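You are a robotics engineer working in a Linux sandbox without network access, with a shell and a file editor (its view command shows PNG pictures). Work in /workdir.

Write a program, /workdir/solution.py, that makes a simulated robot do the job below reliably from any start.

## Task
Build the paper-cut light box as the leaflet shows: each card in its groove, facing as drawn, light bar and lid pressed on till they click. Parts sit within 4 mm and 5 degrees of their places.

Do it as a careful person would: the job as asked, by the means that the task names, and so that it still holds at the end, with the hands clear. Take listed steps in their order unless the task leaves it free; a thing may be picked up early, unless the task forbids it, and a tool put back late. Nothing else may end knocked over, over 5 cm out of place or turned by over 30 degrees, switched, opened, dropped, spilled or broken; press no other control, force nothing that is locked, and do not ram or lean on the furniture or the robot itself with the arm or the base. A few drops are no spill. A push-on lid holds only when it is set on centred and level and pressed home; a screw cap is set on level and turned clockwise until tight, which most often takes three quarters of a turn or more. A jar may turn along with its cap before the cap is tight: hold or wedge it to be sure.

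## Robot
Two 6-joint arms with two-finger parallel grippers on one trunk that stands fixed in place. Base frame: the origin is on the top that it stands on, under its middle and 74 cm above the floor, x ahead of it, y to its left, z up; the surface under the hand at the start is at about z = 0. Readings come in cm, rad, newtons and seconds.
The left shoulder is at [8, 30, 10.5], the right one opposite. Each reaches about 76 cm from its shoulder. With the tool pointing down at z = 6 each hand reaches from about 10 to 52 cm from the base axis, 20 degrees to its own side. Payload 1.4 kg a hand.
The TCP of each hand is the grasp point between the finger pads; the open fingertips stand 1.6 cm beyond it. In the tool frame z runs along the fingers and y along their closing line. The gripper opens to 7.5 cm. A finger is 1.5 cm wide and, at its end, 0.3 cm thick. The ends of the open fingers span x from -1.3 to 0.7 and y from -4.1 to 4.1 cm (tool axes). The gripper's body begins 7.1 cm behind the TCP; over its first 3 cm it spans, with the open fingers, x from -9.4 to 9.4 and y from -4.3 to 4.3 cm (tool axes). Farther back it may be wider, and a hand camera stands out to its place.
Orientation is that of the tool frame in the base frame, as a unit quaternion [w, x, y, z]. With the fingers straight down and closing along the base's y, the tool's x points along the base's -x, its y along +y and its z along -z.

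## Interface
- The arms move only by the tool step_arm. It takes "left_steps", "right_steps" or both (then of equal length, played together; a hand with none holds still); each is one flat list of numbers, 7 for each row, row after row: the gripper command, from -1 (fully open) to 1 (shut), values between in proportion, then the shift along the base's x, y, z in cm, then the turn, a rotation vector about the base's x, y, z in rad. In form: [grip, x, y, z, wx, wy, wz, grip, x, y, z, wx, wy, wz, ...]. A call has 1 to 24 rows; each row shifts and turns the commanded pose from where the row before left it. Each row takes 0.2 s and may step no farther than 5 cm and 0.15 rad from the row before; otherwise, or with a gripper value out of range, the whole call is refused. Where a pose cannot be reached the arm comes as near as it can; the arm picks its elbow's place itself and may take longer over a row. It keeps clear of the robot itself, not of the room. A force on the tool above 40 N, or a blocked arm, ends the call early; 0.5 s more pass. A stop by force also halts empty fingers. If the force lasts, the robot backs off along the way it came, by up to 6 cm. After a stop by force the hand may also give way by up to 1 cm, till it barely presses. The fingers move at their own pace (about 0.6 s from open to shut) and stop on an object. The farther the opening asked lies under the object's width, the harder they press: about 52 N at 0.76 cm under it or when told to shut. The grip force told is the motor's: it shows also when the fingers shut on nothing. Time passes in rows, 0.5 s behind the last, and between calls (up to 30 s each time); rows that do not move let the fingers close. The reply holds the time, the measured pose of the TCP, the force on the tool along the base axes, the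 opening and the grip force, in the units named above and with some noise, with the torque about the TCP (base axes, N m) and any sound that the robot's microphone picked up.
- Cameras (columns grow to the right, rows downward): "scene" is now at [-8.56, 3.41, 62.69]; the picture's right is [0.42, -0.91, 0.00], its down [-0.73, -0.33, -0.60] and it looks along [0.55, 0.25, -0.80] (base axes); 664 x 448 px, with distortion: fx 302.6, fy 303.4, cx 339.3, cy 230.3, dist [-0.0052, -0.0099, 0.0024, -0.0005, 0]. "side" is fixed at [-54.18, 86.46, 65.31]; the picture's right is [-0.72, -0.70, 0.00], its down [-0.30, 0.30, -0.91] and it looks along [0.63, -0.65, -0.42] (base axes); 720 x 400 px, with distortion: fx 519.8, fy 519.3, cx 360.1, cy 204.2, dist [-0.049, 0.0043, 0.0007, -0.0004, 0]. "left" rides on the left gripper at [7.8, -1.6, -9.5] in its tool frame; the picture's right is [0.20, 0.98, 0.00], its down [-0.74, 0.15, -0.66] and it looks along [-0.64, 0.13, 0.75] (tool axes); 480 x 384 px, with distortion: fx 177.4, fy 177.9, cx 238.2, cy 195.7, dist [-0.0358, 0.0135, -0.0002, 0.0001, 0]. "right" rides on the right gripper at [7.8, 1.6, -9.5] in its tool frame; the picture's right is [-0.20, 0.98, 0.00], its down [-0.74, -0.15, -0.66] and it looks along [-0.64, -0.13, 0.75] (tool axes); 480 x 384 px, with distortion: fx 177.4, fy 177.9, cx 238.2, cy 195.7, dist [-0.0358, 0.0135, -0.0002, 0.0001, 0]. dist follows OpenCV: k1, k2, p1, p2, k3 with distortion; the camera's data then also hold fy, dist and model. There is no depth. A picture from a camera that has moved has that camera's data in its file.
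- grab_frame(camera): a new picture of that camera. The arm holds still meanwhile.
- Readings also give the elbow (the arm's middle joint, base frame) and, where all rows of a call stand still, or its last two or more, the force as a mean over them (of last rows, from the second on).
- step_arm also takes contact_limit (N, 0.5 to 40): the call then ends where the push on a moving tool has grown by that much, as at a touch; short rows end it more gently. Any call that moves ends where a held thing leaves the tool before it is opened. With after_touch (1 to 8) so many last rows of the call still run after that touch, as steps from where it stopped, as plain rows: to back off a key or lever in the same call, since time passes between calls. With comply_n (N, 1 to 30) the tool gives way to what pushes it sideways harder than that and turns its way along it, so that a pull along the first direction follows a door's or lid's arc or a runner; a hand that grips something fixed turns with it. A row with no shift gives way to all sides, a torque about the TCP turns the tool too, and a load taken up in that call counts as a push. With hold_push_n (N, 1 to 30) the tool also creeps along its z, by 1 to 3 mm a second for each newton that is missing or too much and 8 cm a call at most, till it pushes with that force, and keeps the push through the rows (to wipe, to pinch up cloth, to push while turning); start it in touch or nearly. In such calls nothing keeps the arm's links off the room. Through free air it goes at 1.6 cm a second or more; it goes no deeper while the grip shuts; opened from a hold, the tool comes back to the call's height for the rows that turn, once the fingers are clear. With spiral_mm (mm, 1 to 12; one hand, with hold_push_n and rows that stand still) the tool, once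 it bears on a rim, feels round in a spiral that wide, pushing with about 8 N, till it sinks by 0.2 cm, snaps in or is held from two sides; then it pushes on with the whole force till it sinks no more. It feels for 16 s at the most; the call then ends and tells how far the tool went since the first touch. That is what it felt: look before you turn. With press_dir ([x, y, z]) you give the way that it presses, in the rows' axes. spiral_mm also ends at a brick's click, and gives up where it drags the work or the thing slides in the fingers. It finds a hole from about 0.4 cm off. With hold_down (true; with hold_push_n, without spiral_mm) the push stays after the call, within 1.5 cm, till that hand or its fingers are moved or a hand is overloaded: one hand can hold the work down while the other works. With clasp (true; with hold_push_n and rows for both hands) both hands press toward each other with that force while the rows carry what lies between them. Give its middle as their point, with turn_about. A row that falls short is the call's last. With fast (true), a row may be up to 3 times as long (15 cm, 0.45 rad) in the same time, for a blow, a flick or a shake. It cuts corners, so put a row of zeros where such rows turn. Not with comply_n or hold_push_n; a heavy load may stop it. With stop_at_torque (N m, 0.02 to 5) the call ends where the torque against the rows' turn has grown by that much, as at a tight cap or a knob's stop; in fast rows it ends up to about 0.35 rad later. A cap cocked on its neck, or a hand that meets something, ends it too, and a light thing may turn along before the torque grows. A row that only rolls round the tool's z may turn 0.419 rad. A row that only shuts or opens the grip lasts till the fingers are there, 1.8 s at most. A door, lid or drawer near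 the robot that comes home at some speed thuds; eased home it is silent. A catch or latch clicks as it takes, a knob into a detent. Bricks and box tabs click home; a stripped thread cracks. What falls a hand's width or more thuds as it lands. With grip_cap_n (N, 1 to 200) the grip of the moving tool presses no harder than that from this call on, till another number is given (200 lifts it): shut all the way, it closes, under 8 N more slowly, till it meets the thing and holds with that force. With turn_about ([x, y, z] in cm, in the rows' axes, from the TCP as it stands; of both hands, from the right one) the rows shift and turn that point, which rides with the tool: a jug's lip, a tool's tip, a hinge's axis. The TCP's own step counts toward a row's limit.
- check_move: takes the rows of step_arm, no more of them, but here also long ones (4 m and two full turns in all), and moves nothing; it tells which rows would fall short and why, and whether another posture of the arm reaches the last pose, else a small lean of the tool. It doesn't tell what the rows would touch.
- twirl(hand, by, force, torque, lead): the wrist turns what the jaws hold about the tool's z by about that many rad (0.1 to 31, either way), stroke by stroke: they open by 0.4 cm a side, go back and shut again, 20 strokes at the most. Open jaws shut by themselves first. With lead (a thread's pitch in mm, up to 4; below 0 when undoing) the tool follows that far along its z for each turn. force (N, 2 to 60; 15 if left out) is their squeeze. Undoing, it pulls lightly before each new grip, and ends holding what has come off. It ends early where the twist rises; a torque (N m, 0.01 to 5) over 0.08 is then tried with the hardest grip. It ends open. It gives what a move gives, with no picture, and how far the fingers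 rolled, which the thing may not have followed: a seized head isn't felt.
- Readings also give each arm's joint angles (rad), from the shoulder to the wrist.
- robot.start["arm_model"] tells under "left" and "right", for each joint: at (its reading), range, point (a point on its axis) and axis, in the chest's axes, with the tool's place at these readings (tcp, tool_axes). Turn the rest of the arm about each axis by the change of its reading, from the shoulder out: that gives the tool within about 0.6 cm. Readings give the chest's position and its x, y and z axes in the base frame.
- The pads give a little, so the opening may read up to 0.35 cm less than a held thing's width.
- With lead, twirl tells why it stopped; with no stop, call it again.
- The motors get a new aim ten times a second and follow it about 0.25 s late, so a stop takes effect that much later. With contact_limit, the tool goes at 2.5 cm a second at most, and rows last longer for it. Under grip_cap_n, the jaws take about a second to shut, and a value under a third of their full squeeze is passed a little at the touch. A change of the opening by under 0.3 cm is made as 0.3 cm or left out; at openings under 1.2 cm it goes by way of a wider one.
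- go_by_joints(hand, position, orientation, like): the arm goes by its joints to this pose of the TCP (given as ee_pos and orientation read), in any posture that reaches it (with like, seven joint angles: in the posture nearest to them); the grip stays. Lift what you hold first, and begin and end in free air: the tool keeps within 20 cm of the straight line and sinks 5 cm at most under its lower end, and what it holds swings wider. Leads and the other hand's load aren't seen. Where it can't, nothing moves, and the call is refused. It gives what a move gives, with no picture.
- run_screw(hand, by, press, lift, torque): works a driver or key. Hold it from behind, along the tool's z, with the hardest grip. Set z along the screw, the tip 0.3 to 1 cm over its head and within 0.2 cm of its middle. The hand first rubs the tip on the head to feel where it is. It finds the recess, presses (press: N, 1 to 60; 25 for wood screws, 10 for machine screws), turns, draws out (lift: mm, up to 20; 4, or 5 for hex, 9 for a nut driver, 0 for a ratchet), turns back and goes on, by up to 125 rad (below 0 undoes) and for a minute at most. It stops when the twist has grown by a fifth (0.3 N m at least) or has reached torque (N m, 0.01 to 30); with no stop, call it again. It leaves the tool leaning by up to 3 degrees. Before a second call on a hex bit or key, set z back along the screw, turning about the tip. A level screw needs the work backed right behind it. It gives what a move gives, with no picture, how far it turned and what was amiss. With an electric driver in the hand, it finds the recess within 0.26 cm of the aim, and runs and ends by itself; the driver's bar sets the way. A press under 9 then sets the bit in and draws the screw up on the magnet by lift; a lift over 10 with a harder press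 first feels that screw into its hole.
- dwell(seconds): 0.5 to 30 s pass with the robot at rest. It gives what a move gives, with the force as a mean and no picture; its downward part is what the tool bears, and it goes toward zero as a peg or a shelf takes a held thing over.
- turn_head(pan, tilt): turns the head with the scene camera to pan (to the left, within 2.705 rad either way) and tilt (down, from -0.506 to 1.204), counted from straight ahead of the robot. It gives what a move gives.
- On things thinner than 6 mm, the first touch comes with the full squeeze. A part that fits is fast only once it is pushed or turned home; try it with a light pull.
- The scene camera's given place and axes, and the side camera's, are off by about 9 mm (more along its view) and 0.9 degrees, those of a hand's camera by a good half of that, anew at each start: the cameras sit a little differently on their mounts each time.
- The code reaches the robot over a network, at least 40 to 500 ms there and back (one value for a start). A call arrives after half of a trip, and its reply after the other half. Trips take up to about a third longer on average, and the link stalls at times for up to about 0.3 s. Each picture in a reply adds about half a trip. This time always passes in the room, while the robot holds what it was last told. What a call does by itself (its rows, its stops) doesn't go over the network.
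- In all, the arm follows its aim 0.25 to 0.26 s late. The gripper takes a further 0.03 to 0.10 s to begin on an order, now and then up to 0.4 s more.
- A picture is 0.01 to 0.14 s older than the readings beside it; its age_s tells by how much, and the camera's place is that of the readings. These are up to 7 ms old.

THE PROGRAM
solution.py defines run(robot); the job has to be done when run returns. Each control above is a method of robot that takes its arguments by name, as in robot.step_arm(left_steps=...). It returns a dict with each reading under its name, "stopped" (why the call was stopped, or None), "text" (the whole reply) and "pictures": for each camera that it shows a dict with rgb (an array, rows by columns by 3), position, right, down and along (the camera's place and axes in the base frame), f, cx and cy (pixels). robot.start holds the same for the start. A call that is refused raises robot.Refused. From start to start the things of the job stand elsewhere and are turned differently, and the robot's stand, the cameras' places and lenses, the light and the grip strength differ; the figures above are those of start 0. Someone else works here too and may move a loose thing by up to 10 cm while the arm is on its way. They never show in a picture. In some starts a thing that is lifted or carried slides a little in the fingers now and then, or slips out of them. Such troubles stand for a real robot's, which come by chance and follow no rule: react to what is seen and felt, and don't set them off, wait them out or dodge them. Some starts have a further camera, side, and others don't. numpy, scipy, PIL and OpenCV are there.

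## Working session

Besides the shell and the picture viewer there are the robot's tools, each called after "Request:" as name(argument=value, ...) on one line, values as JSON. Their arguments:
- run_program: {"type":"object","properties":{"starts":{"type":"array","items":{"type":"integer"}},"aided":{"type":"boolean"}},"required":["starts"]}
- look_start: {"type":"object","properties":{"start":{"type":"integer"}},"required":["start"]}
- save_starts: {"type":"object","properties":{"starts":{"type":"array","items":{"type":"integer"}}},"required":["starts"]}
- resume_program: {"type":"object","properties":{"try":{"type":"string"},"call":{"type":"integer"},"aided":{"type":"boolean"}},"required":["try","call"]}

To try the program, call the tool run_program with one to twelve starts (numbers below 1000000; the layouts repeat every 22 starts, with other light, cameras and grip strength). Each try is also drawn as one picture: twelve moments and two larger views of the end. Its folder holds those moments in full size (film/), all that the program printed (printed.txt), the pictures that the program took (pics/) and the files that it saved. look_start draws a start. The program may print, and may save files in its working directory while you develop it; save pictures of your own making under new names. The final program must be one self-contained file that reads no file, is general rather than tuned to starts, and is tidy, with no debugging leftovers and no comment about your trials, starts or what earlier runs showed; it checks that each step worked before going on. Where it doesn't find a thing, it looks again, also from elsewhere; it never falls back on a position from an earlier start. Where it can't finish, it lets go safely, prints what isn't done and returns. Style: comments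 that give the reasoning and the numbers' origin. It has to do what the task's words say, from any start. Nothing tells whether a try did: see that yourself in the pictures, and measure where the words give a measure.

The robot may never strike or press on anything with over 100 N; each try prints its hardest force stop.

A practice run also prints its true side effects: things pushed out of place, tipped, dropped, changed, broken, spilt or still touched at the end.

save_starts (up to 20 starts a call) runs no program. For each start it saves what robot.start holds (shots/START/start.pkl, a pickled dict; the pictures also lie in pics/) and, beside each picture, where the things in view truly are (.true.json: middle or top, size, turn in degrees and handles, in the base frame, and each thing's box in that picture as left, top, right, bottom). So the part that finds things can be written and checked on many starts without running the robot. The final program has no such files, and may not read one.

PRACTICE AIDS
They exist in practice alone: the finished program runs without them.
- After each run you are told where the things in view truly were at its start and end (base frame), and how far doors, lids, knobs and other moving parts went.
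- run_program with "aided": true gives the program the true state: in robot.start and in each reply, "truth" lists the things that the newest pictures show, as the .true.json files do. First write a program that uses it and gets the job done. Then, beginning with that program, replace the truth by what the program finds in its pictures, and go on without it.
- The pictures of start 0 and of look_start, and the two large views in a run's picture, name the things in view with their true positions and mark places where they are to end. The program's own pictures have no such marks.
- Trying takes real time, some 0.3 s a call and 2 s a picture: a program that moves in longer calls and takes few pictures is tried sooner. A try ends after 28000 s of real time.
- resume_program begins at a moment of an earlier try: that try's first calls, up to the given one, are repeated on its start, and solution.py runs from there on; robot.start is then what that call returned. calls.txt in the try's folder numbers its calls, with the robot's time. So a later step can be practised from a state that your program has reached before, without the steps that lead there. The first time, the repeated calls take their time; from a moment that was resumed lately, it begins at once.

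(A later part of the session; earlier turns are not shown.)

View /workdir/v/a.png

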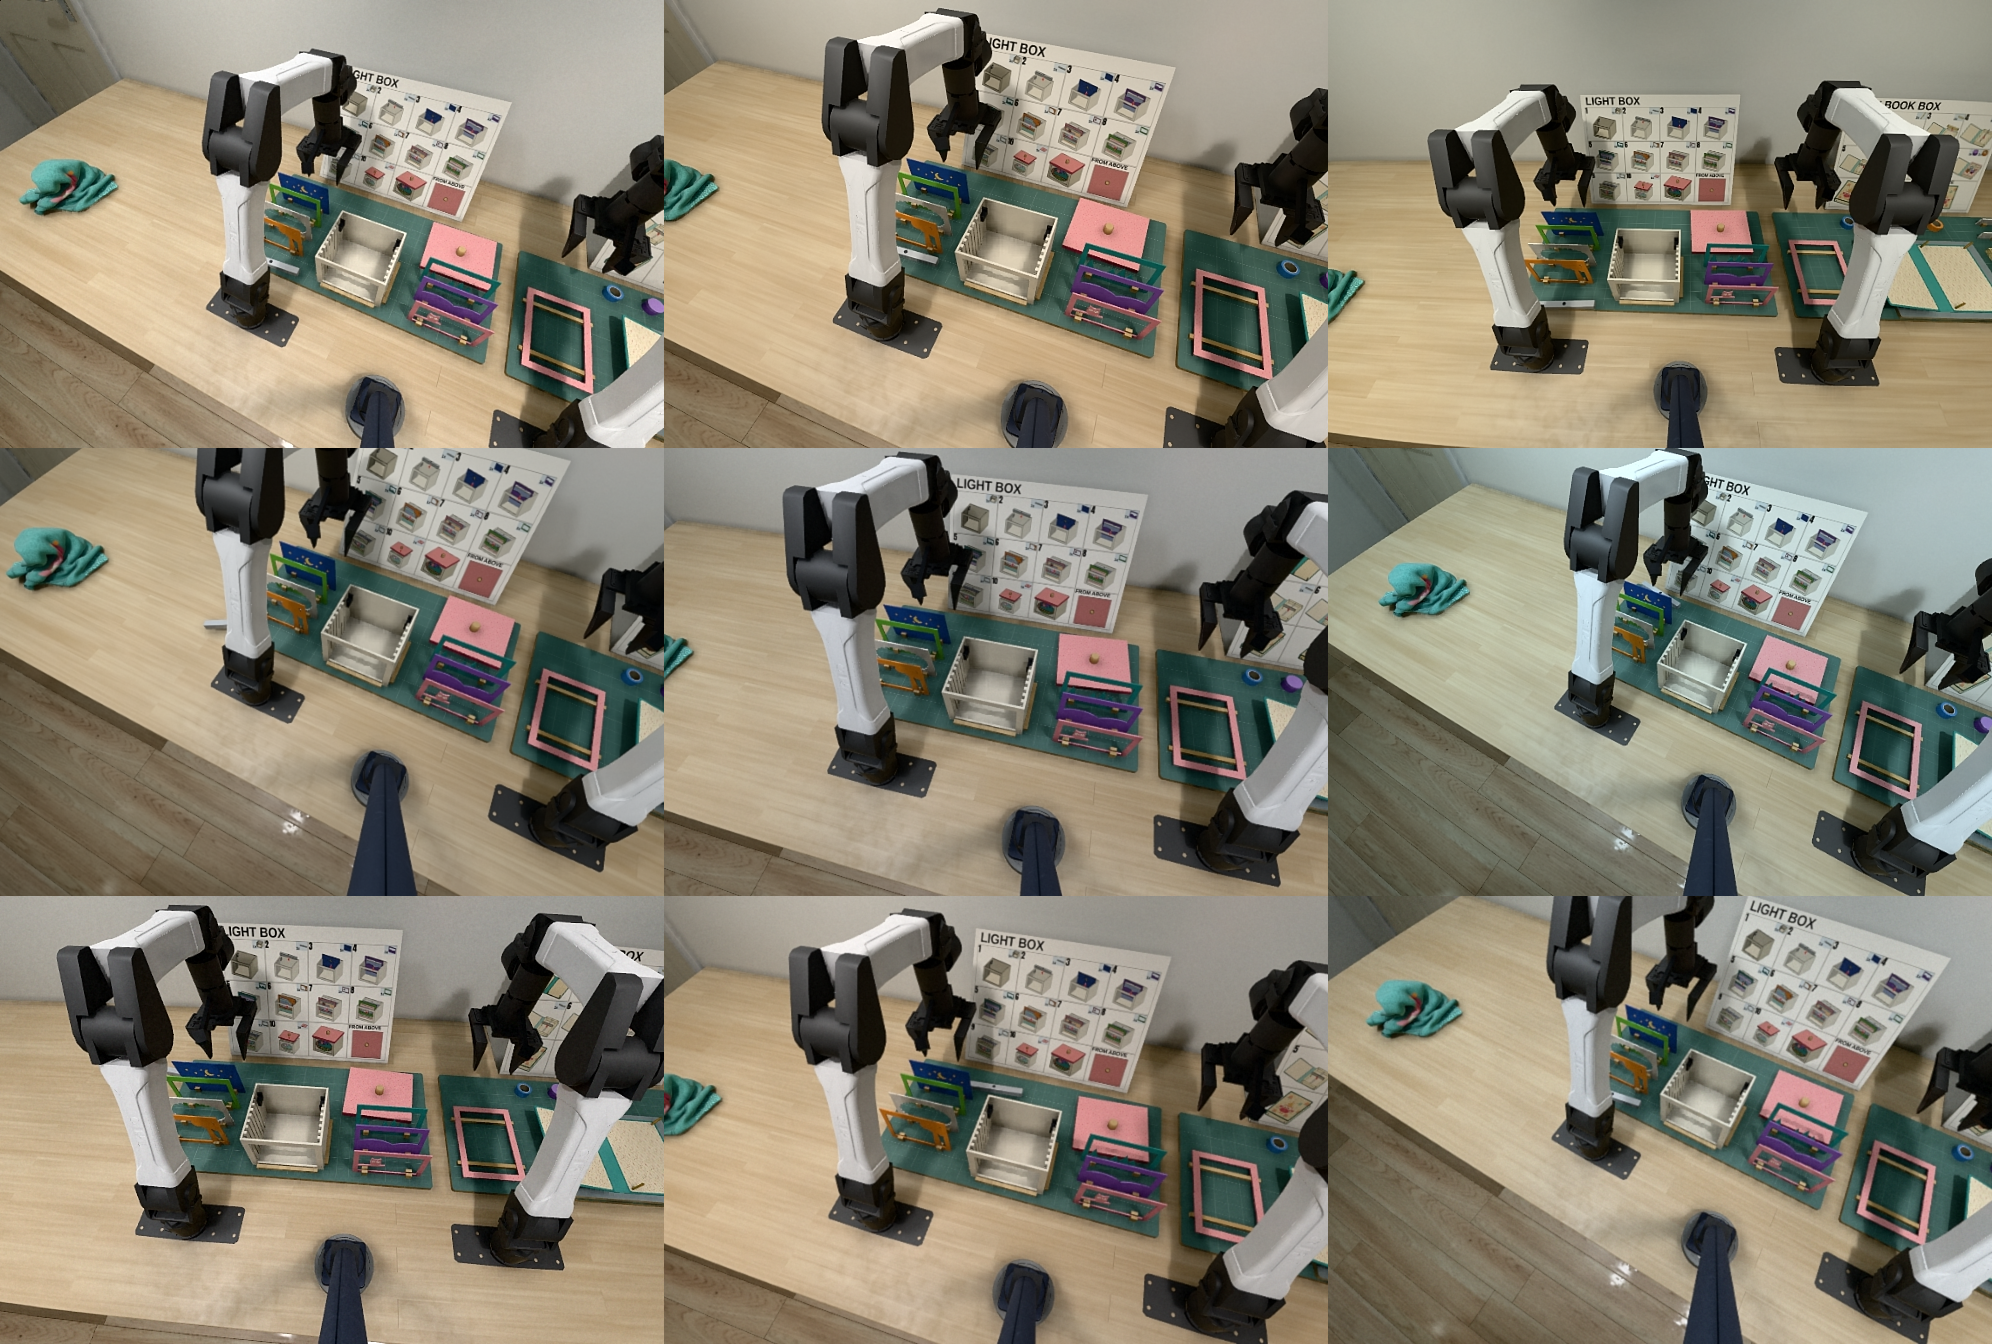

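View /workdir/v/b.png

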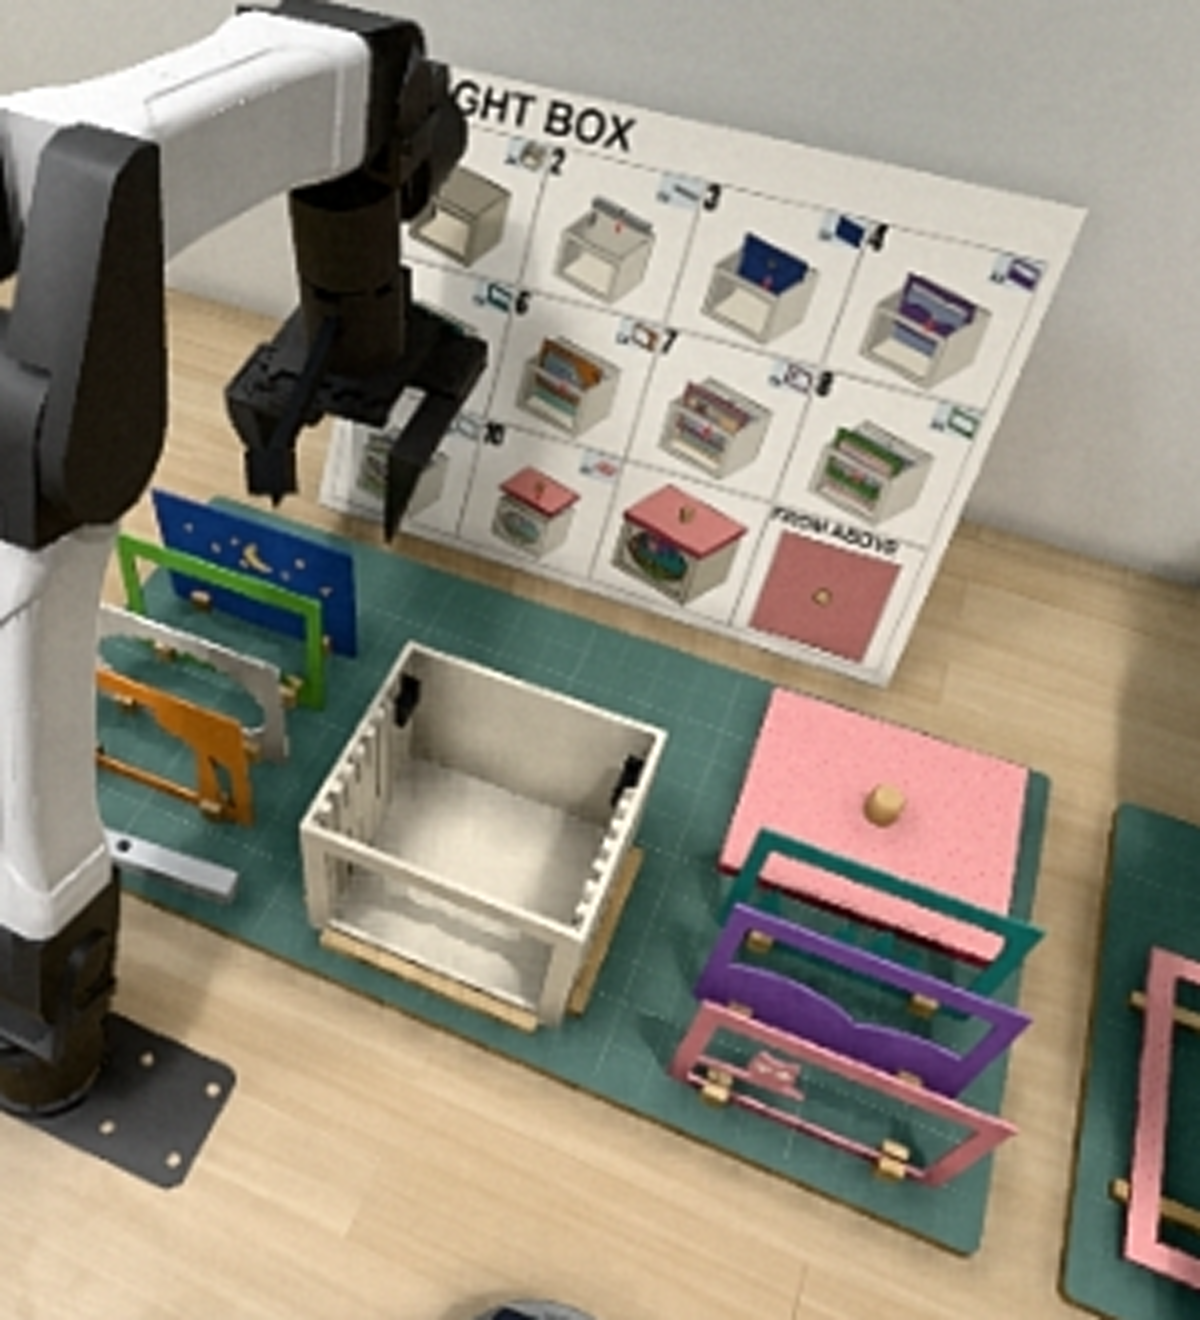

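```bash
cd /workdir && python3 -c "
import json,glob
for s in range(40):
    T={}
    fs=glob.glob(f'shots/{s}/pics/*.true.json')
    for f in fs:
        for t in json.load(open(f))['things']: T[t['name']]=t
    g=lambda n:(T[n]['centre'][:2],T[n]['yaw'],T[n]['tilt']) if n in T else None
    cards=sorted([(round(t['centre'][1]/15),t['centre'][0],n[:3]) for n,t in T.items() if 'layer' in n or 'mount' in n])
    print(s,len(fs),'case',g('light box case'),'bar',g('battery light bar'),'lid',g('light box lid'),'lf',g('light box leaflet')[0],' '.join(c[2] for c in cards))
"
```

```text
0 4 case ([25.0, 13.0], -90.0, 0) bar ([17.7, 32.1], -86.0, 0) lid ([38.7, -7.4], -89.0, 0) lf [59.5, 14.9] owl hil fir tre sca gra sky
1 4 case ([25.0, 13.0], -90.0, 0) bar ([19.8, 33.2], -87.0, 0) lid ([39.4, -4.7], -93.0, 0) lf [58.6, 13.0] owl hil fir tre sca gra sky
2 4 case ([25.0, 8.0], -90.0, 0) bar ([16.6, 26.8], 93.0, 0) lid ([39.2, -10.4], -89.0, 0) lf [59.1, 6.7] owl hil fir tre sca gra sky
3 4 case ([25.0, 13.0], -90.0, 0) bar ([17.6, 43.3], 113.0, 7) lid ([39.7, -7.0], -91.0, 0) lf [59.5, 11.0] owl hil fir tre sca gra sky
4 4 case ([25.0, 13.0], -90.0, 0) bar ([17.6, 39.1], 73.0, 0) lid ([39.0, -6.6], -85.0, 0) lf [58.8, 10.6] owl hil fir tre sca gra sky
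5 4 case ([25.0, 13.0], -90.0, 0) bar ([45.0, 34.1], 76.0, 0) lid ([37.5, -5.6], -90.0, 0) lf [59.2, 14.2] owl hil fir tre sca gra sky
6 4 case ([25.0, 13.0], -90.0, 0) bar ([40.8, 40.9], 80.0, 0) lid ([39.0, -5.8], -94.0, 0) lf [59.7, 12.9] owl hil fir tre sca gra sky
7 4 case ([25.0, 8.0], -90.0, 0) bar ([41.2, 17.5], -85.0, 0) lid ([37.6, -10.9], -87.0, 0) lf [59.4, 7.1] owl hil fir tre sca gra sky
8 4 case ([25.0, 13.0], -90.0, 0) bar ([18.1, 33.2], -82.0, 0) lid ([37.3, -6.4], -89.0, 0) lf [59.0, 3.3] owl hil fir tre sca gra sky
9 4 case ([25.0, 13.0], -90.0, 0) bar ([19.3, 40.6], -89.0, 0) lid ([39.1, -7.5], -90.0, 0) lf [58.6, 13.0] owl hil fir tre sca gra sky
10 4 case ([25.0, 13.0], -90.0, 0) bar ([38.3, 15.0], -85.0, 0) lid ([39.1, -7.5], -90.0, 0) lf [59.4, 17.6] owl hil fir tre sca gra sky
11 4 case ([25.0, 13.0], -90.0, 0) bar ([26.0, 23.7], 4.0, 0) lid ([38.4, -6.2], -89.0, 0) lf [59.5, 15.1] owl hil fir tre sca gra sky
12 4 case ([25.0, 13.0], -90.0, 0) bar ([17.5, 29.7], -96.0, 0) lid ([38.9, -6.2], -94.0, 0) lf [58.6, 13.0] owl hil fir tre sca gra sky
13 4 case ([25.0, 13.0], -90.0, 0) bar ([38.9, 17.2], 62.0, 0) lid ([37.7, -5.7], -93.0, 0) lf [58.7, 16.2] owl hil fir tre sca gra sky
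14 4 case ([25.0, 13.0], -90.0, 0) bar ([43.0, 30.8], 88.0, 0) lid ([37.6, -6.2], -91.0, 0) lf [58.6, 13.0] owl hil fir tre sca gra sky
15 4 case ([25.0, 13.0], -90.0, 0) bar ([18.5, 34.3], -82.0, 0) lid ([39.1, -7.5], -90.0, 0) lf [58.5, 16.0] owl hil fir tre sca gra sky
16 4 case ([25.0, 13.0], -90.0, 0) bar ([17.8, 32.9], -84.0, 0) lid ([39.3, -6.1], -90.0, 0) lf [59.1, 15.0] owl hil fir tre sca gra sky
17 4 case ([25.0, 13.0], -90.0, 0) bar ([17.4, 29.6], -88.0, 0) lid ([37.9, -5.8], -95.0, 0) lf [58.4, 6.3] owl hil fir tre sca gra sky
18 4 case ([25.0, 13.0], -90.0, 0) bar ([16.8, 33.1], 109.0, 0) lid ([37.6, -4.0], -89.0, 0) lf [59.6, 16.5] owl hil fir tre sca gra sky
19 4 case ([25.0, 13.0], -90.0, 0) bar ([19.2, 33.7], -82.0, 0) lid ([39.1, -7.5], -90.0, 0) lf [59.4, 18.5] owl hil fir tre sca gra sky
20 4 case ([25.0, 13.0], -90.0, 0) bar ([19.7, 33.6], -88.0, 0) lid ([39.3, -10.3], -97.0, 0) lf [58.6, 11.3] owl hil fir tre sca gra sky
21 4 case ([25.0, 13.0], -90.0, 0) bar ([41.5, 23.5], 97.0, 0) lid ([38.7, -5.2], -87.0, 0) lf [58.6, 13.0] owl hil fir tre sca gra sky
22 4 case ([25.0, 13.0], -90.0, 0) bar ([17.7, 32.1], -86.0, 0) lid ([38.7, -7.4], -89.0, 0) lf [59.5, 14.9] owl hil fir tre sca gra sky
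23 4 case ([25.0, 13.0], -90.0, 0) bar ([19.8, 33.2], -87.0, 0) lid ([39.4, -4.7], -93.0, 0) lf [58.6, 13.0] owl hil fir tre sca gra sky
24 4 case ([25.0, 8.0], -90.0, 0) bar ([16.6, 26.8], 93.0, 0) lid ([39.2, -10.4], -89.0, 0) lf [59.1, 6.7] owl hil fir tre sca gra sky
25 4 case ([25.0, 13.0], -90.0, 0) bar ([17.6, 43.3], 113.0, 7) lid ([39.7, -7.0], -91.0, 0) lf [59.5, 11.0] owl hil fir tre sca gra sky
26 4 case ([25.0, 13.0], -90.0, 0) bar None lid ([39.0, -6.6], -85.0, 0) lf [58.8, 10.6] owl hil fir tre sca gra sky
27 4 case ([25.0, 13.0], -90.0, 0) bar ([45.0, 34.1], 76.0, 0) lid ([37.5, -5.6], -90.0, 0) lf [59.2, 14.2] owl hil fir tre sca gra sky
28 4 case ([25.0, 13.0], -90.0, 0) bar ([40.8, 40.9], 80.0, 0) lid ([39.0, -5.8], -94.0, 0) lf [59.7, 12.9] owl hil fir tre sca gra sky
29 4 case ([25.0, 8.0], -90.0, 0) bar ([41.2, 17.5], -85.0, 0) lid ([37.6, -10.9], -87.0, 0) lf [59.4, 7.1] owl hil fir tre sca gra sky
30 4 case ([25.0, 13.0], -90.0, 0) bar ([18.1, 33.2], -82.0, 0) lid ([37.3, -6.4], -89.0, 0) lf [59.0, 3.3] owl hil fir tre sca gra sky
31 4 case ([25.0, 13.0], -90.0, 0) bar ([19.3, 40.6], -89.0, 0) lid ([39.1, -7.5], -90.0, 0) lf [58.6, 13.0] owl hil fir tre sca gra sky
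32 4 case ([25.0, 13.0], -90.0, 0) bar ([38.3, 15.0], -85.0, 0) lid ([39.1, -7.5], -90.0, 0) lf [59.4, 17.6] owl hil fir tre sca gra sky
33 4 case ([25.0, 13.0], -90.0, 0) bar ([26.0, 23.7], 4.0, 0) lid ([38.4, -6.2], -89.0, 0) lf [59.5, 15.1] owl hil fir tre sca gra sky
34 4 case ([25.0, 13.0], -90.0, 0) bar ([17.5, 29.7], -96.0, 0) lid ([38.9, -6.2], -94.0, 0) lf [58.6, 13.0] owl hil fir tre sca gra sky
35 4 case ([25.0, 13.0], -90.0, 0) bar ([38.9, 17.2], 62.0, 0) lid ([37.7, -5.7], -93.0, 0) lf [58.7, 16.2] owl hil fir tre sca gra sky
36 4 case ([25.0, 13.0], -90.0, 0) bar ([43.0, 30.8], 88.0, 0) lid ([37.6, -6.2], -91.0, 0) lf [58.6, 13.0] owl hil fir tre sca gra sky
37 4 case ([25.0, 13.0], -90.0, 0) bar ([18.5, 34.3], -82.0, 0) lid ([39.1, -7.5], -90.0, 0) lf [58.5, 16.0] owl hil fir tre sca gra sky
38 4 case ([25.0, 13.0], -90.0, 0) bar ([17.8, 32.9], -84.0, 0) lid ([39.3, -6.1], -90.0, 0) lf [59.1, 15.0] owl hil fir tre sca gra sky
39 4 case ([25.0, 13.0], -90.0, 0) bar ([17.4, 29.6], -88.0, 0) lid ([37.9, -5.8], -95.0, 0) lf [58.4, 6.3] owl hil fir tre sca gra sky
```

```bash
cd /workdir && cat > solution.py <<'EOF'
import numpy as np, pickle
from scipy.spatial.transform import Rotation as Rot
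DOWN=np.diag([-1.,1,-1])
def R_of(q): return Rot.from_quat([q[1],q[2],q[3],q[0]]).as_matrix()
def rz(d): return Rot.from_euler('z',d,degrees=True).as_matrix()
def ry(d): return Rot.from_euler('y',d,degrees=True).as_matrix()
def rx(d): return Rot.from_euler('x',d,degrees=True).as_matrix()
def run(robot):
    s=robot.start
    cmd={h:[np.array(s[h+'_ee_pos']),R_of(s[h+'_orientation'])] for h in('left','right')}
    log=[]
    def move(h,p,R,g=-1):
        p=np.array(p,float)
        d=p-cmd[h][0]; w=Rot.from_matrix(R@cmd[h][1].T).as_rotvec()
        n=max(1,int(np.ceil(max(np.linalg.norm(d)/3,np.linalg.norm(w)/0.14))))
        rows=[g,*(d/n),*(w/n)]*n+[g,0,0,0,0,0,0]*2
        r=robot.step_arm(**{h+'_steps':[float(x) for x in rows]})
        cmd[h]=[p,R]
        e=Rot.from_matrix(R_of(r[h+'_orientation'])@R.T).as_rotvec()
        print(h,p,'err',np.round(np.array(r[h+'_ee_pos'])-p,2),np.round(np.degrees(e),1),r[h+'_wrist_force'],r[h+'_joint angles'],r['stopped'],r['clock'],list(r['pictures']))
        log.append(r)
        return r
    def pic(c):
        r=robot.grab_frame(camera=c); log.append(r); return r
    r=move('left',[39.6,29.3,24],DOWN); print(r['text'])
    r=pic('left'); print(r['text'])
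    for z,x in ((24,52),(15,48)):
      for y in (30,20,10,0) if z==24 else (0,10,20,30):
        move('left',[x,y,z+3],ry(-25)@DOWN); pic('left')
    move('left',[36,20,22],DOWN)
    move('left',[33,14.5,16],DOWN); pic('left')
    move('left',[27,14.5,16],DOWN); pic('left')
    move('left',[25,13,18],rz(-90)@DOWN); pic('left')
    move('left',[25,9,15],rz(-90)@DOWN); pic('left')
    move('left',[25,13,23],rz(-90)@DOWN); pic('left')
    move('left',[37,33.5,18],rz(-90)@DOWN); pic('left')
    move('left',[23,33.5,18],rz(-90)@DOWN); pic('left')
    move('left',[30,40,25],DOWN)
    move('right',[40,-29,24],DOWN)
    move('right',[39,-7,20],rz(90)@DOWN); pic('right')
    move('right',[23,-7.5,18],rz(90)@DOWN); pic('right')
    move('right',[25,13,23],rz(90)@DOWN); pic('right')
    move('right',[25,15,15],rz(90)@DOWN); pic('right')
    move('right',[25,13,23],rz(90)@DOWN)
    move('right',[30,-25,23],DOWN)
    r=robot.turn_head(pan=0.35,tilt=1.0); print(r['text'],list(r['pictures']))
    pic('scene')
    pickle.dump(log,open('log.pkl','wb'))
EOF
```

```text
(no output)
```

Request:
run_program(starts=[0], aided=true)

```text
start 0: the program ran to its end; ended at 51 s after 47 calls; force stops 0; side effects: none; picture: runs/004_start0/film.png
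truly, at the start (base frame, cm): scalloped mount middle [27.3, 33.5, 5.9], turned -90.0 degrees; grass layer middle [32.4, 33.5, 5.9], turned -90.0 degrees; owl layer middle [18.3, -7.5, 5.9], turned -90.0 degrees; tree layer middle [22.8, 33.5, 5.9], turned -90.0 degrees; fir layer middle [28.2, -7.5, 5.9], turned -90.0 degrees; hill layer middle [23.4, -7.5, 5.9], turned -90.0 degrees; sky layer middle [37.0, 33.5, 5.9], turned -90.0 degrees; battery light bar middle [17.7, 32.1, 1.7], turned -86.0 degrees; light box lid middle [38.7, -7.4, 2.4], turned -89.0 degrees; washi tape roll middle [42.9, -41.0, 1.7], turned -90.0 degrees; pink page frame middle [27.5, -29.5, 1.9], turned -90.0 degrees; light box case middle [25.0, 13.0, 6.2], turned -90.0 degrees; sequin pot middle [42.9, -49.0, 2.0], turned -90.0 degrees; teal cover front middle [26.9, -46.9, 3.3], turned to 12.0 degrees (shut 90.0, open 0.0); light box leaflet middle [59.5, 14.9, 13.3], turned -90.0 degrees; teal cover spine middle [26.9, -54.8, 1.9], turned to -0.0 degrees (shut 90.0, open 0.0)
truly, at the end (base frame, cm): scalloped mount middle [27.7, 35.4, 5.9], turned -90.0 degrees; grass layer middle [32.3, 35.9, 5.9], turned -90.0 degrees; owl layer middle [18.3, -7.5, 5.9], turned -90.0 degrees; tree layer middle [22.8, 33.5, 5.9], turned -90.0 degrees; fir layer middle [28.3, -7.6, 5.9], turned -90.0 degrees; hill layer middle [23.3, -7.5, 5.9], turned -90.0 degrees; sky layer middle [37.1, 33.5, 5.9], turned -90.0 degrees; battery light bar middle [17.7, 32.1, 1.7], turned -86.0 degrees; light box lid middle [38.7, -7.4, 2.4], turned -89.0 degrees; pink page frame middle [27.5, -29.5, 1.9], turned -90.0 degrees; teal cover front middle [26.9, -46.9, 3.3], turned to 12.0 degrees (shut 90.0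, open 0.0); washi tape roll middle [42.9, -41.0, 1.7], turned -90.0 degrees; sequin pot middle [42.9, -49.0, 2.0], turned -90.0 degrees; teal cover spine middle [26.9, -54.8, 1.9], turned to -0.0 degrees (shut 90.0, open 0.0); book box project board middle [31.5, -58.0, 0.9], turned -90.0 degrees; teal book cover middle [26.9, -63.0, 3.3], turned -90.0 degrees
truly, parts that move: teal cover front turns from 90 (shut) to 0 (open) degrees: 12 at the start, 12 to 12 on the way, 12 at the end; teal cover spine turns from 90 (shut) to 0 (open) degrees: -0 at the start, -0 to -0 on the way, -0 at the end
 1.717, -1.122] None 23.8 []
left [25.  9. 15.] err [10.22 13.17 -2.34] [  3.8 -27.7  -0.2] [18.8, 13.4, 18.3] [0.553, -0.175, 0.0, 2.089, 0.838, 1.876, -1.082] None 25.3 []
left [25. 13. 23.] err [ 4.92 10.25 -6.9 ] [ -3.9 -13.5   1.1] [6.4, -2.3, 9.0] [0.464, -0.241, 0.0, 1.911, 1.23, 1.618, -1.094] None 27.0 []
left [37.  33.5 18. ] err [-5.36  9.65 -9.34] [-4.7 11.4  2.3] [-13.8, -8.8, -2.1] [-0.337, 0.209, 0.0, 1.756, 1.391, 1.553, -1.871] None 29.9 []
left [23.  33.5 18. ] err [ 5.19 11.63 -9.12] [-1.1 -2.  -0.3] [11.4, 0.0, 0.5] [-0.473, -0.108, 0.0, 2.07, 1.157, 1.538, -2.049] None 31.4 []
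left [30. 40. 25.] err [ 2.77 10.98 -9.34] [-0.3 -1.4 -7.9] [-8.1, -6.5, -5.7] [-0.588, 0.391, 0.0, 1.223, 1.51, 1.552, -0.724] None 34.5 []
right [ 40. -29.  24.] err [ 0.21 -0.21 -8.9 ] [ 1.  -1.1 -0.5] [-7.7, -0.1, -5.5] [0.012, 0.445, 0.0, 1.171, 1.504, 1.553, 0.019] None 35.5 []
right [39. -7. 20.] err [-0.81 -0.52 -8.13] [ 0.8  1.5 -1.4] [-8.5, -7.3, -4.3] [0.684, 0.62, 0.0, 1.033, 1.499, 1.545, -0.864] None 38.8 []
right [23.  -7.5 18. ] err [ 9.12 -0.38 -6.29] [ -0.3 -20.    1.9] [25.0, -1.7, 7.1] [0.918, 0.176, 0.0, 1.712, 1.035, 1.845, -0.716] None 41.1 []
right [25. 13. 23.] err [ -0.37  -7.98 -10.38] [ 2.2 -1.5  0.8] [-4.4, -9.5, -4.8] [1.133, 0.637, 0.0, 0.97, 1.487, 1.578, -0.454] None 42.8 []
right [25. 15. 15.] err [ -0.84 -10.18  -5.83] [-0.5 -1.9 -1.1] [-1.7, 0.1, 21.2] [1.148, 0.649, 0.0, 1.098, 1.389, 1.606, -0.403] None 44.5 []
right [25. 13. 23.] err [ -0.79  -8.22 -10.83] [ 0.6 -0.6 -0.8] [-3.8, -7.0, -3.9] [1.134, 0.66, 0.0, 0.956, 1.511, 1.574, -0.421] None 46.2 []
right [ 30. -25.  23.] err [ -1.5   -8.12 -10.76] [ 1.4  0.6 -1.1] [-1.4, 0.9, -0.1] [-0.133, 0.009, 0.0, 1.831, 1.316, 1.548, -0.112] None 49.7 []
clock: 50.9
left_ee_pos: [32.77, 51.05, 15.76]
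left_orientation: [0.012, 0.063, 0.998, -0.003]
left_wrist_force: [-4.7, -4.2, -3.6]
left_torque: [0.06, -0.09, -0.13]
left_opening: 7.5
left_gripper_force: 0.1
left_joint angles: [-0.59, 0.394, 0.0, 1.216, 1.513, 1.552, -0.717]
left_elbow: [16.09, 36.8, 34.9]
right_ee_pos: [28.51, -33.12, 12.24]
right_orientation: [-0.005, 0.01, 1.0, 0.012]
right_wrist_force: [-1.1, 1.2, -0.8]
right_torque: [0.06, 0.08, -0.1]
right_opening: 7.5
right_gripper_force: 0.1
right_joint angles: [-0.133, 0.009, 0.0, 1.831, 1.316, 1.548, -0.112]
right_elbow: [8.18, -30.3, 36.89]
chest position: [-0.0, 0.01, 10.5]
chest axes: [[1.0, 0.0, 0.0], [0.0, 1.0, 0.0], [0.0, 0.0, 1.0]]
head pan, tilt: [0.351, 1.002] []
```

```bash
cd /workdir && ls runs/004_start0 runs/004_start0/pics | head -80; head -80 runs/004_start0/printed.txt; head -20 runs/004_start0/calls.txt | cut -c1-300
```

```text
runs/004_start0:
calls.txt
film
film.png
log.pkl
pics
printed.txt
solution.py

runs/004_start0/pics:
000_left.json
000_left.png
000_right.json
000_right.png
000_scene.json
000_scene.png
000_side.json
000_side.png
002_left.json
002_left.png
004_left.json
004_left.png
006_left.json
006_left.png
009_left.json
009_left.png
011_left.json
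011_left.png
013_left.json
013_left.png
016_left.json
016_left.png
018_left.json
018_left.png
020_left.json
020_left.png
024_left.json
024_left.png
026_left.json
026_left.png
029_left.json
029_left.png
031_left.json
031_left.png
033_left.json
033_left.png
036_left.json
036_left.png
038_left.json
038_left.png
043_right.json
043_right.png
046_right.json
046_right.png
048_right.json
048_right.png
050_right.json
050_right.png
055_scene.json
055_scene.png
left [39.6 29.3 24. ] err [ 0.11 -0.16 -9.04] [-1.1 -0.5  0.2] [-6.1, 0.7, -4.2] [0.014, 0.435, 0.0, 1.194, 1.504, 1.553, 0.017] None 1.0 []
clock: 1.0
left_ee_pos: [39.71, 29.14, 14.96]
left_orientation: [0.004, -0.002, 1.0, -0.01]
left_wrist_force: [-6.1, 0.7, -4.2]
left_torque: [-0.05, -0.11, -0.06]
left_opening: 7.5
left_gripper_force: 0.2
left_joint angles: [0.014, 0.435, 0.0, 1.194, 1.504, 1.553, 0.017]
left_elbow: [19.08, 29.79, 34.49]
left hand out of reach, approached as far as the arm can: row 2 (row 2: joint 4 at its end (1 is at the shoulder); short by 1.4 cm and 0.0 rad)
right_ee_pos: [40.03, -29.3, 12.37]
right_orientation: [0.0, 0.005, 1.0, 0.01]
right_wrist_force: [0.0, 0.5, -0.2]
right_torque: [0.01, 0.02, 0.03]
right_opening: 7.5
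right_gripper_force: 0.1
right_joint angles: [0.009, 0.442, 0.0, 1.288, 1.41, 1.552, 0.019]
right_elbow: [19.3, -29.91, 34.4]
left joints allow a turn about the tool's z of: [2.094, -2.094]
chest position: [-0.0, 0.01, 10.5]
chest axes: [[1.0, 0.0, 0.0], [0.0, 1.0, 0.0], [0.0, 0.0, 1.0]]
head pan, tilt: [0.431, 0.925]
taken
left [52. 30. 27.] err [-1.19 -0.5  -8.48] [-1.4  1.3  0.3] [-12.5, -1.4, -6.6] [0.002, 0.545, 0.0, 0.894, 1.288, 1.552, 0.016] None 3.1 []
left [52. 20. 27.] err [-0.24 -0.08 -8.15] [-1.8 -0.9 -1.1] [-13.7, 3.6, -9.6] [0.22, 0.62, 0.0, 0.768, 1.306, 1.634, 0.195] None 5.0 []
left [52. 10. 27.] err [ 0.05  2.23 -7.61] [-2.5 -2.4 -1. ] [-1.9, 1.1, 0.6] [0.38, 0.874, 0.0, 0.281, 1.52, 1.698, 0.342] None 6.6 []
left [52.  0. 27.] err [-0.2  11.7  -8.34] [-1.9 -1.3 -0.9] [-3.0, 2.8, -1.1] [0.394, 0.885, 0.0, 0.291, 1.524, 1.707, 0.358] None 7.5 []
left [48.  0. 18.] err [ -1.09  12.26 -10.73] [ 0.3  3.4 -0.6] [4.9, -0.3, -2.0] [0.429, 0.518, 0.0, 1.377, 0.899, 1.723, 0.391] None 9.3 []
left [48. 10. 18.] err [-0.44 11.96 -9.74] [0.1 1.5 1.1] [9.2, -3.1, 2.4] [0.206, 0.382, 0.0, 1.545, 0.813, 1.66, 0.204] None 11.2 []
left [48. 20. 18.] err [-0.36 11.86 -9.85] [-0.4  1.8  1. ] [8.3, -0.6, 1.6] [-0.049, 0.36, 0.0, 1.581, 0.798, 1.552, -0.026] None 13.1 []
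left [48. 30. 18.] err [-0.34 12.   -8.68] [-0.1 -1.   1. ] [-8.8, -3.6, -2.3] [-0.304, 0.384, 0.0, 1.51, 0.812, 1.445, -0.257] None 15.0 []
left [36. 20. 22.] err [  1.05  12.01 -10.18] [-1.1 -2.1  0.3] [2.9, 2.2, -4.7] [-0.068, 0.286, 0.0, 1.518, 1.302, 1.55, -0.061] None 17.2 []
left [33.  14.5 16. ] err [ 4.51 13.24 -7.62] [  2.2 -11.6  -2.3] [11.2, 2.3, 8.1] [0.093, 0.161, 0.0, 1.801, 0.983, 1.623, 0.049] None 18.8 []
left [27.  14.5 16. ] err [10.24 12.66 -6.72] [  0.8 -24.4  -2.7] [19.9, 4.4, 4.8] [0.108, -0.052, 0.0, 2.019, 0.754, 1.618, 0.049] None 20.3 []
left [25. 13. 18.] err [ 8.97 11.06 -4.45] [ -1.9 -23.4   2.4] [16.1, 3.9, 14.9] [0.433, -0.241, 0.0, 2.065, 0.934, 1.717, -1.122] None 23.8 []
left [25.  9. 15.] err [10.22 13.17 -2.34] [  3.8 -27.7  -0.2] [18.8, 13.4, 18.3] [0.553, -0.175, 0.0, 2.089, 0.838, 1.876, -1.082] None 25.3 []
left [25. 13. 23.] err [ 4.92 10.25 -6.9 ] [ -3.9 -13.5   1.1] [6.4, -2.3, 9.0] [0.464, -0.241, 0.0, 1.911, 1.23, 1.618, -1.094] None 27.0 []
left [37.  33.5 18. ] err [-5.36  9.65 -9.34] [-4.7 11.4  2.3] [-13.8, -8.8, -2.1] [-0.337, 0.209, 0.0, 1.756, 1.391, 1.553, -1.871] None 29.9 []
left [23.  33.5 18. ] err [ 5.19 11.63 -9.12] [-1.1 -2.  -0.3] [11.4, 0.0, 0.5] [-0.473, -0.108, 0.0, 2.07, 1.157, 1.538, -2.049] None 31.4 []
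left [30. 40. 25.] err [ 2.77 10.98 -9.34] [-0.3 -1.4 -7.9] [-8.1, -6.5, -5.7] [-0.588, 0.391, 0.0, 1.223, 1.51, 1.552, -0.724] None 34.5 []
right [ 40. -29.  24.] err [ 0.21 -0.21 -8.9 ] [ 1.  -1.1 -0.5] [-7.7, -0.1, -5.5] [0.012, 0.445, 0.0, 1.171, 1.504, 1.553, 0.019] None 35.5 []
right [39. -7. 20.] err [-0.81 -0.52 -8.13] [ 0.8  1.5 -1.4] [-8.5, -7.3, -4.3] [0.684, 0.62, 0.0, 1.033, 1.499, 1.545, -0.864] None 38.8 []
right [23.  -7.5 18. ] err [ 9.12 -0.38 -6.29] [ -0.3 -20.    1.9] [25.0, -1.7, 7.1] [0.918, 0.176, 0.0, 1.712, 1.035, 1.845, -0.716] None 41.1 []
right [25. 13. 23.] err [ -0.37  -7.98 -10.38] [ 2.2 -1.5  0.8] [-4.4, -9.5, -4.8] [1.133, 0.637, 0.0, 0.97, 1.487, 1.578, -0.454] None 42.8 []
right [25. 15. 15.] err [ -0.84 -10.18  -5.83] [-0.5 -1.9 -1.1] [-1.7, 0.1, 21.2] [1.148, 0.649, 0.0, 1.098, 1.389, 1.606, -0.403] None 44.5 []
right [25. 13. 23.] err [ -0.79  -8.22 -10.83] [ 0.6 -0.6 -0.8] [-3.8, -7.0, -3.9] [1.134, 0.66, 0.0, 0.956, 1.511, 1.574, -0.421] None 46.2 []
right [ 30. -25.  23.] err [ -1.5   -8.12 -10.76] [ 1.4  0.6 -1.1] [-1.4, 0.9, -0.1] [-0.133, 0.009, 0.0, 1.831, 1.316, 1.548, -0.112] None 49.7 []
clock: 50.9
left_ee_pos: [32.77, 51.05, 15.76]
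left_orientation: [0.012, 0.063, 0.998, -0.003]
left_wrist_force: [-4.7, -4.2, -3.6]
left_torque: [0.06, -0.09, -0.13]
left_opening: 7.5
left_gripper_force: 0.1
left_joint angles: [-0.59, 0.394, 0.0, 1.216, 1.513, 1.552, -0.717]
left_elbow: [16.09, 36.8, 34.9]
right_ee_pos: [28.51, -33.12, 12.24]
right_orientation: [-0.005, 0.01, 1.0, 0.012]
right_wrist_force: [-1.1, 1.2, -0.8]
right_torque: [0.06, 0.08, -0.1]
right_opening: 7.5
right_gripper_force: 0.1
right_joint angles: [-0.133, 0.009, 0.0, 1.831, 1.316, 1.548, -0.112]
right_elbow: [8.18, -30.3, 36.89]
chest position: [-0.0, 0.01, 10.5]
chest axes: [[1.0, 0.0, 0.0], [0.0, 1.0, 0.0], [0.0, 0.0, 1.0]]
head pan, tilt: [0.351, 1.002] []
1 1.0 s step_arm
2 1.0 s grab_frame
3 3.1 s step_arm
4 3.2 s grab_frame
5 5.0 s step_arm
6 5.0 s grab_frame
7 6.6 s step_arm
8 6.6 s grab_frame
9 7.5 s step_arm
10 7.5 s grab_frame
11 9.3 s step_arm
12 9.4 s grab_frame
13 11.2 s step_arm
14 11.3 s grab_frame
15 13.1 s step_arm
16 13.1 s grab_frame
17 15.0 s step_arm
18 15.0 s grab_frame
19 17.2 s step_arm
20 18.8 s step_arm
```

View /workdir/runs/004_start0/film.png

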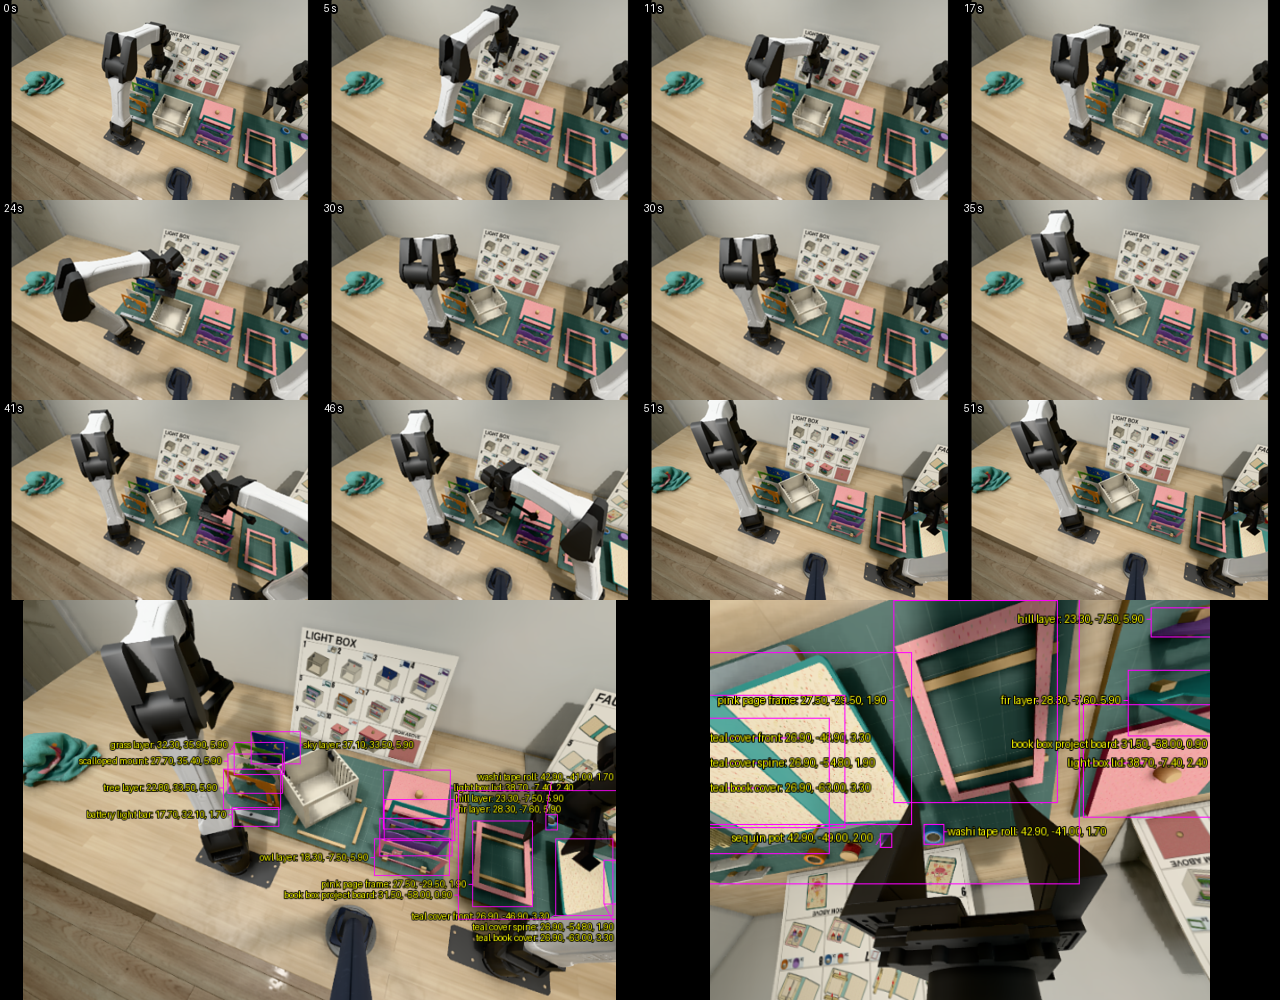

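```bash
cd /workdir && cat > mont.py <<'EOF'
import sys,cv2,numpy as np,os
# usage: mont.py out cols scale [rot] files...
out,cols,sc=sys.argv[1],int(sys.argv[2]),float(sys.argv[3]); fs=sys.argv[4:]
rot=False
if fs[0]=='rot': rot=True; fs=fs[1:]
ims=[]
for f in fs:
    i=cv2.imread(f)
    if rot: i=i[::-1,::-1].copy()
    i=cv2.resize(i,None,fx=sc,fy=sc,interpolation=cv2.INTER_CUBIC if sc>1 else cv2.INTER_AREA)
    cv2.putText(i,os.path.basename(f)[:-4],(4,14),0,0.5,(0,255,255),1); ims.append(i)
H=max(i.shape[0] for i in ims);W=max(i.shape[1] for i in ims)
rows=(len(ims)+cols-1)//cols
M=np.zeros((rows*H,cols*W,3),np.uint8)
for k,i in enumerate(ims): M[k//cols*H:k//cols*H+i.shape[0],k%cols*W:k%cols*W+i.shape[1]]=i
cv2.imwrite(out,M)
EOF
P=runs/004_start0/pics; python3 mont.py v/a.png 2 2 rot $P/004_left.png $P/006_left.png $P/009_left.png $P/013_left.png
```

```text
(no output)
```

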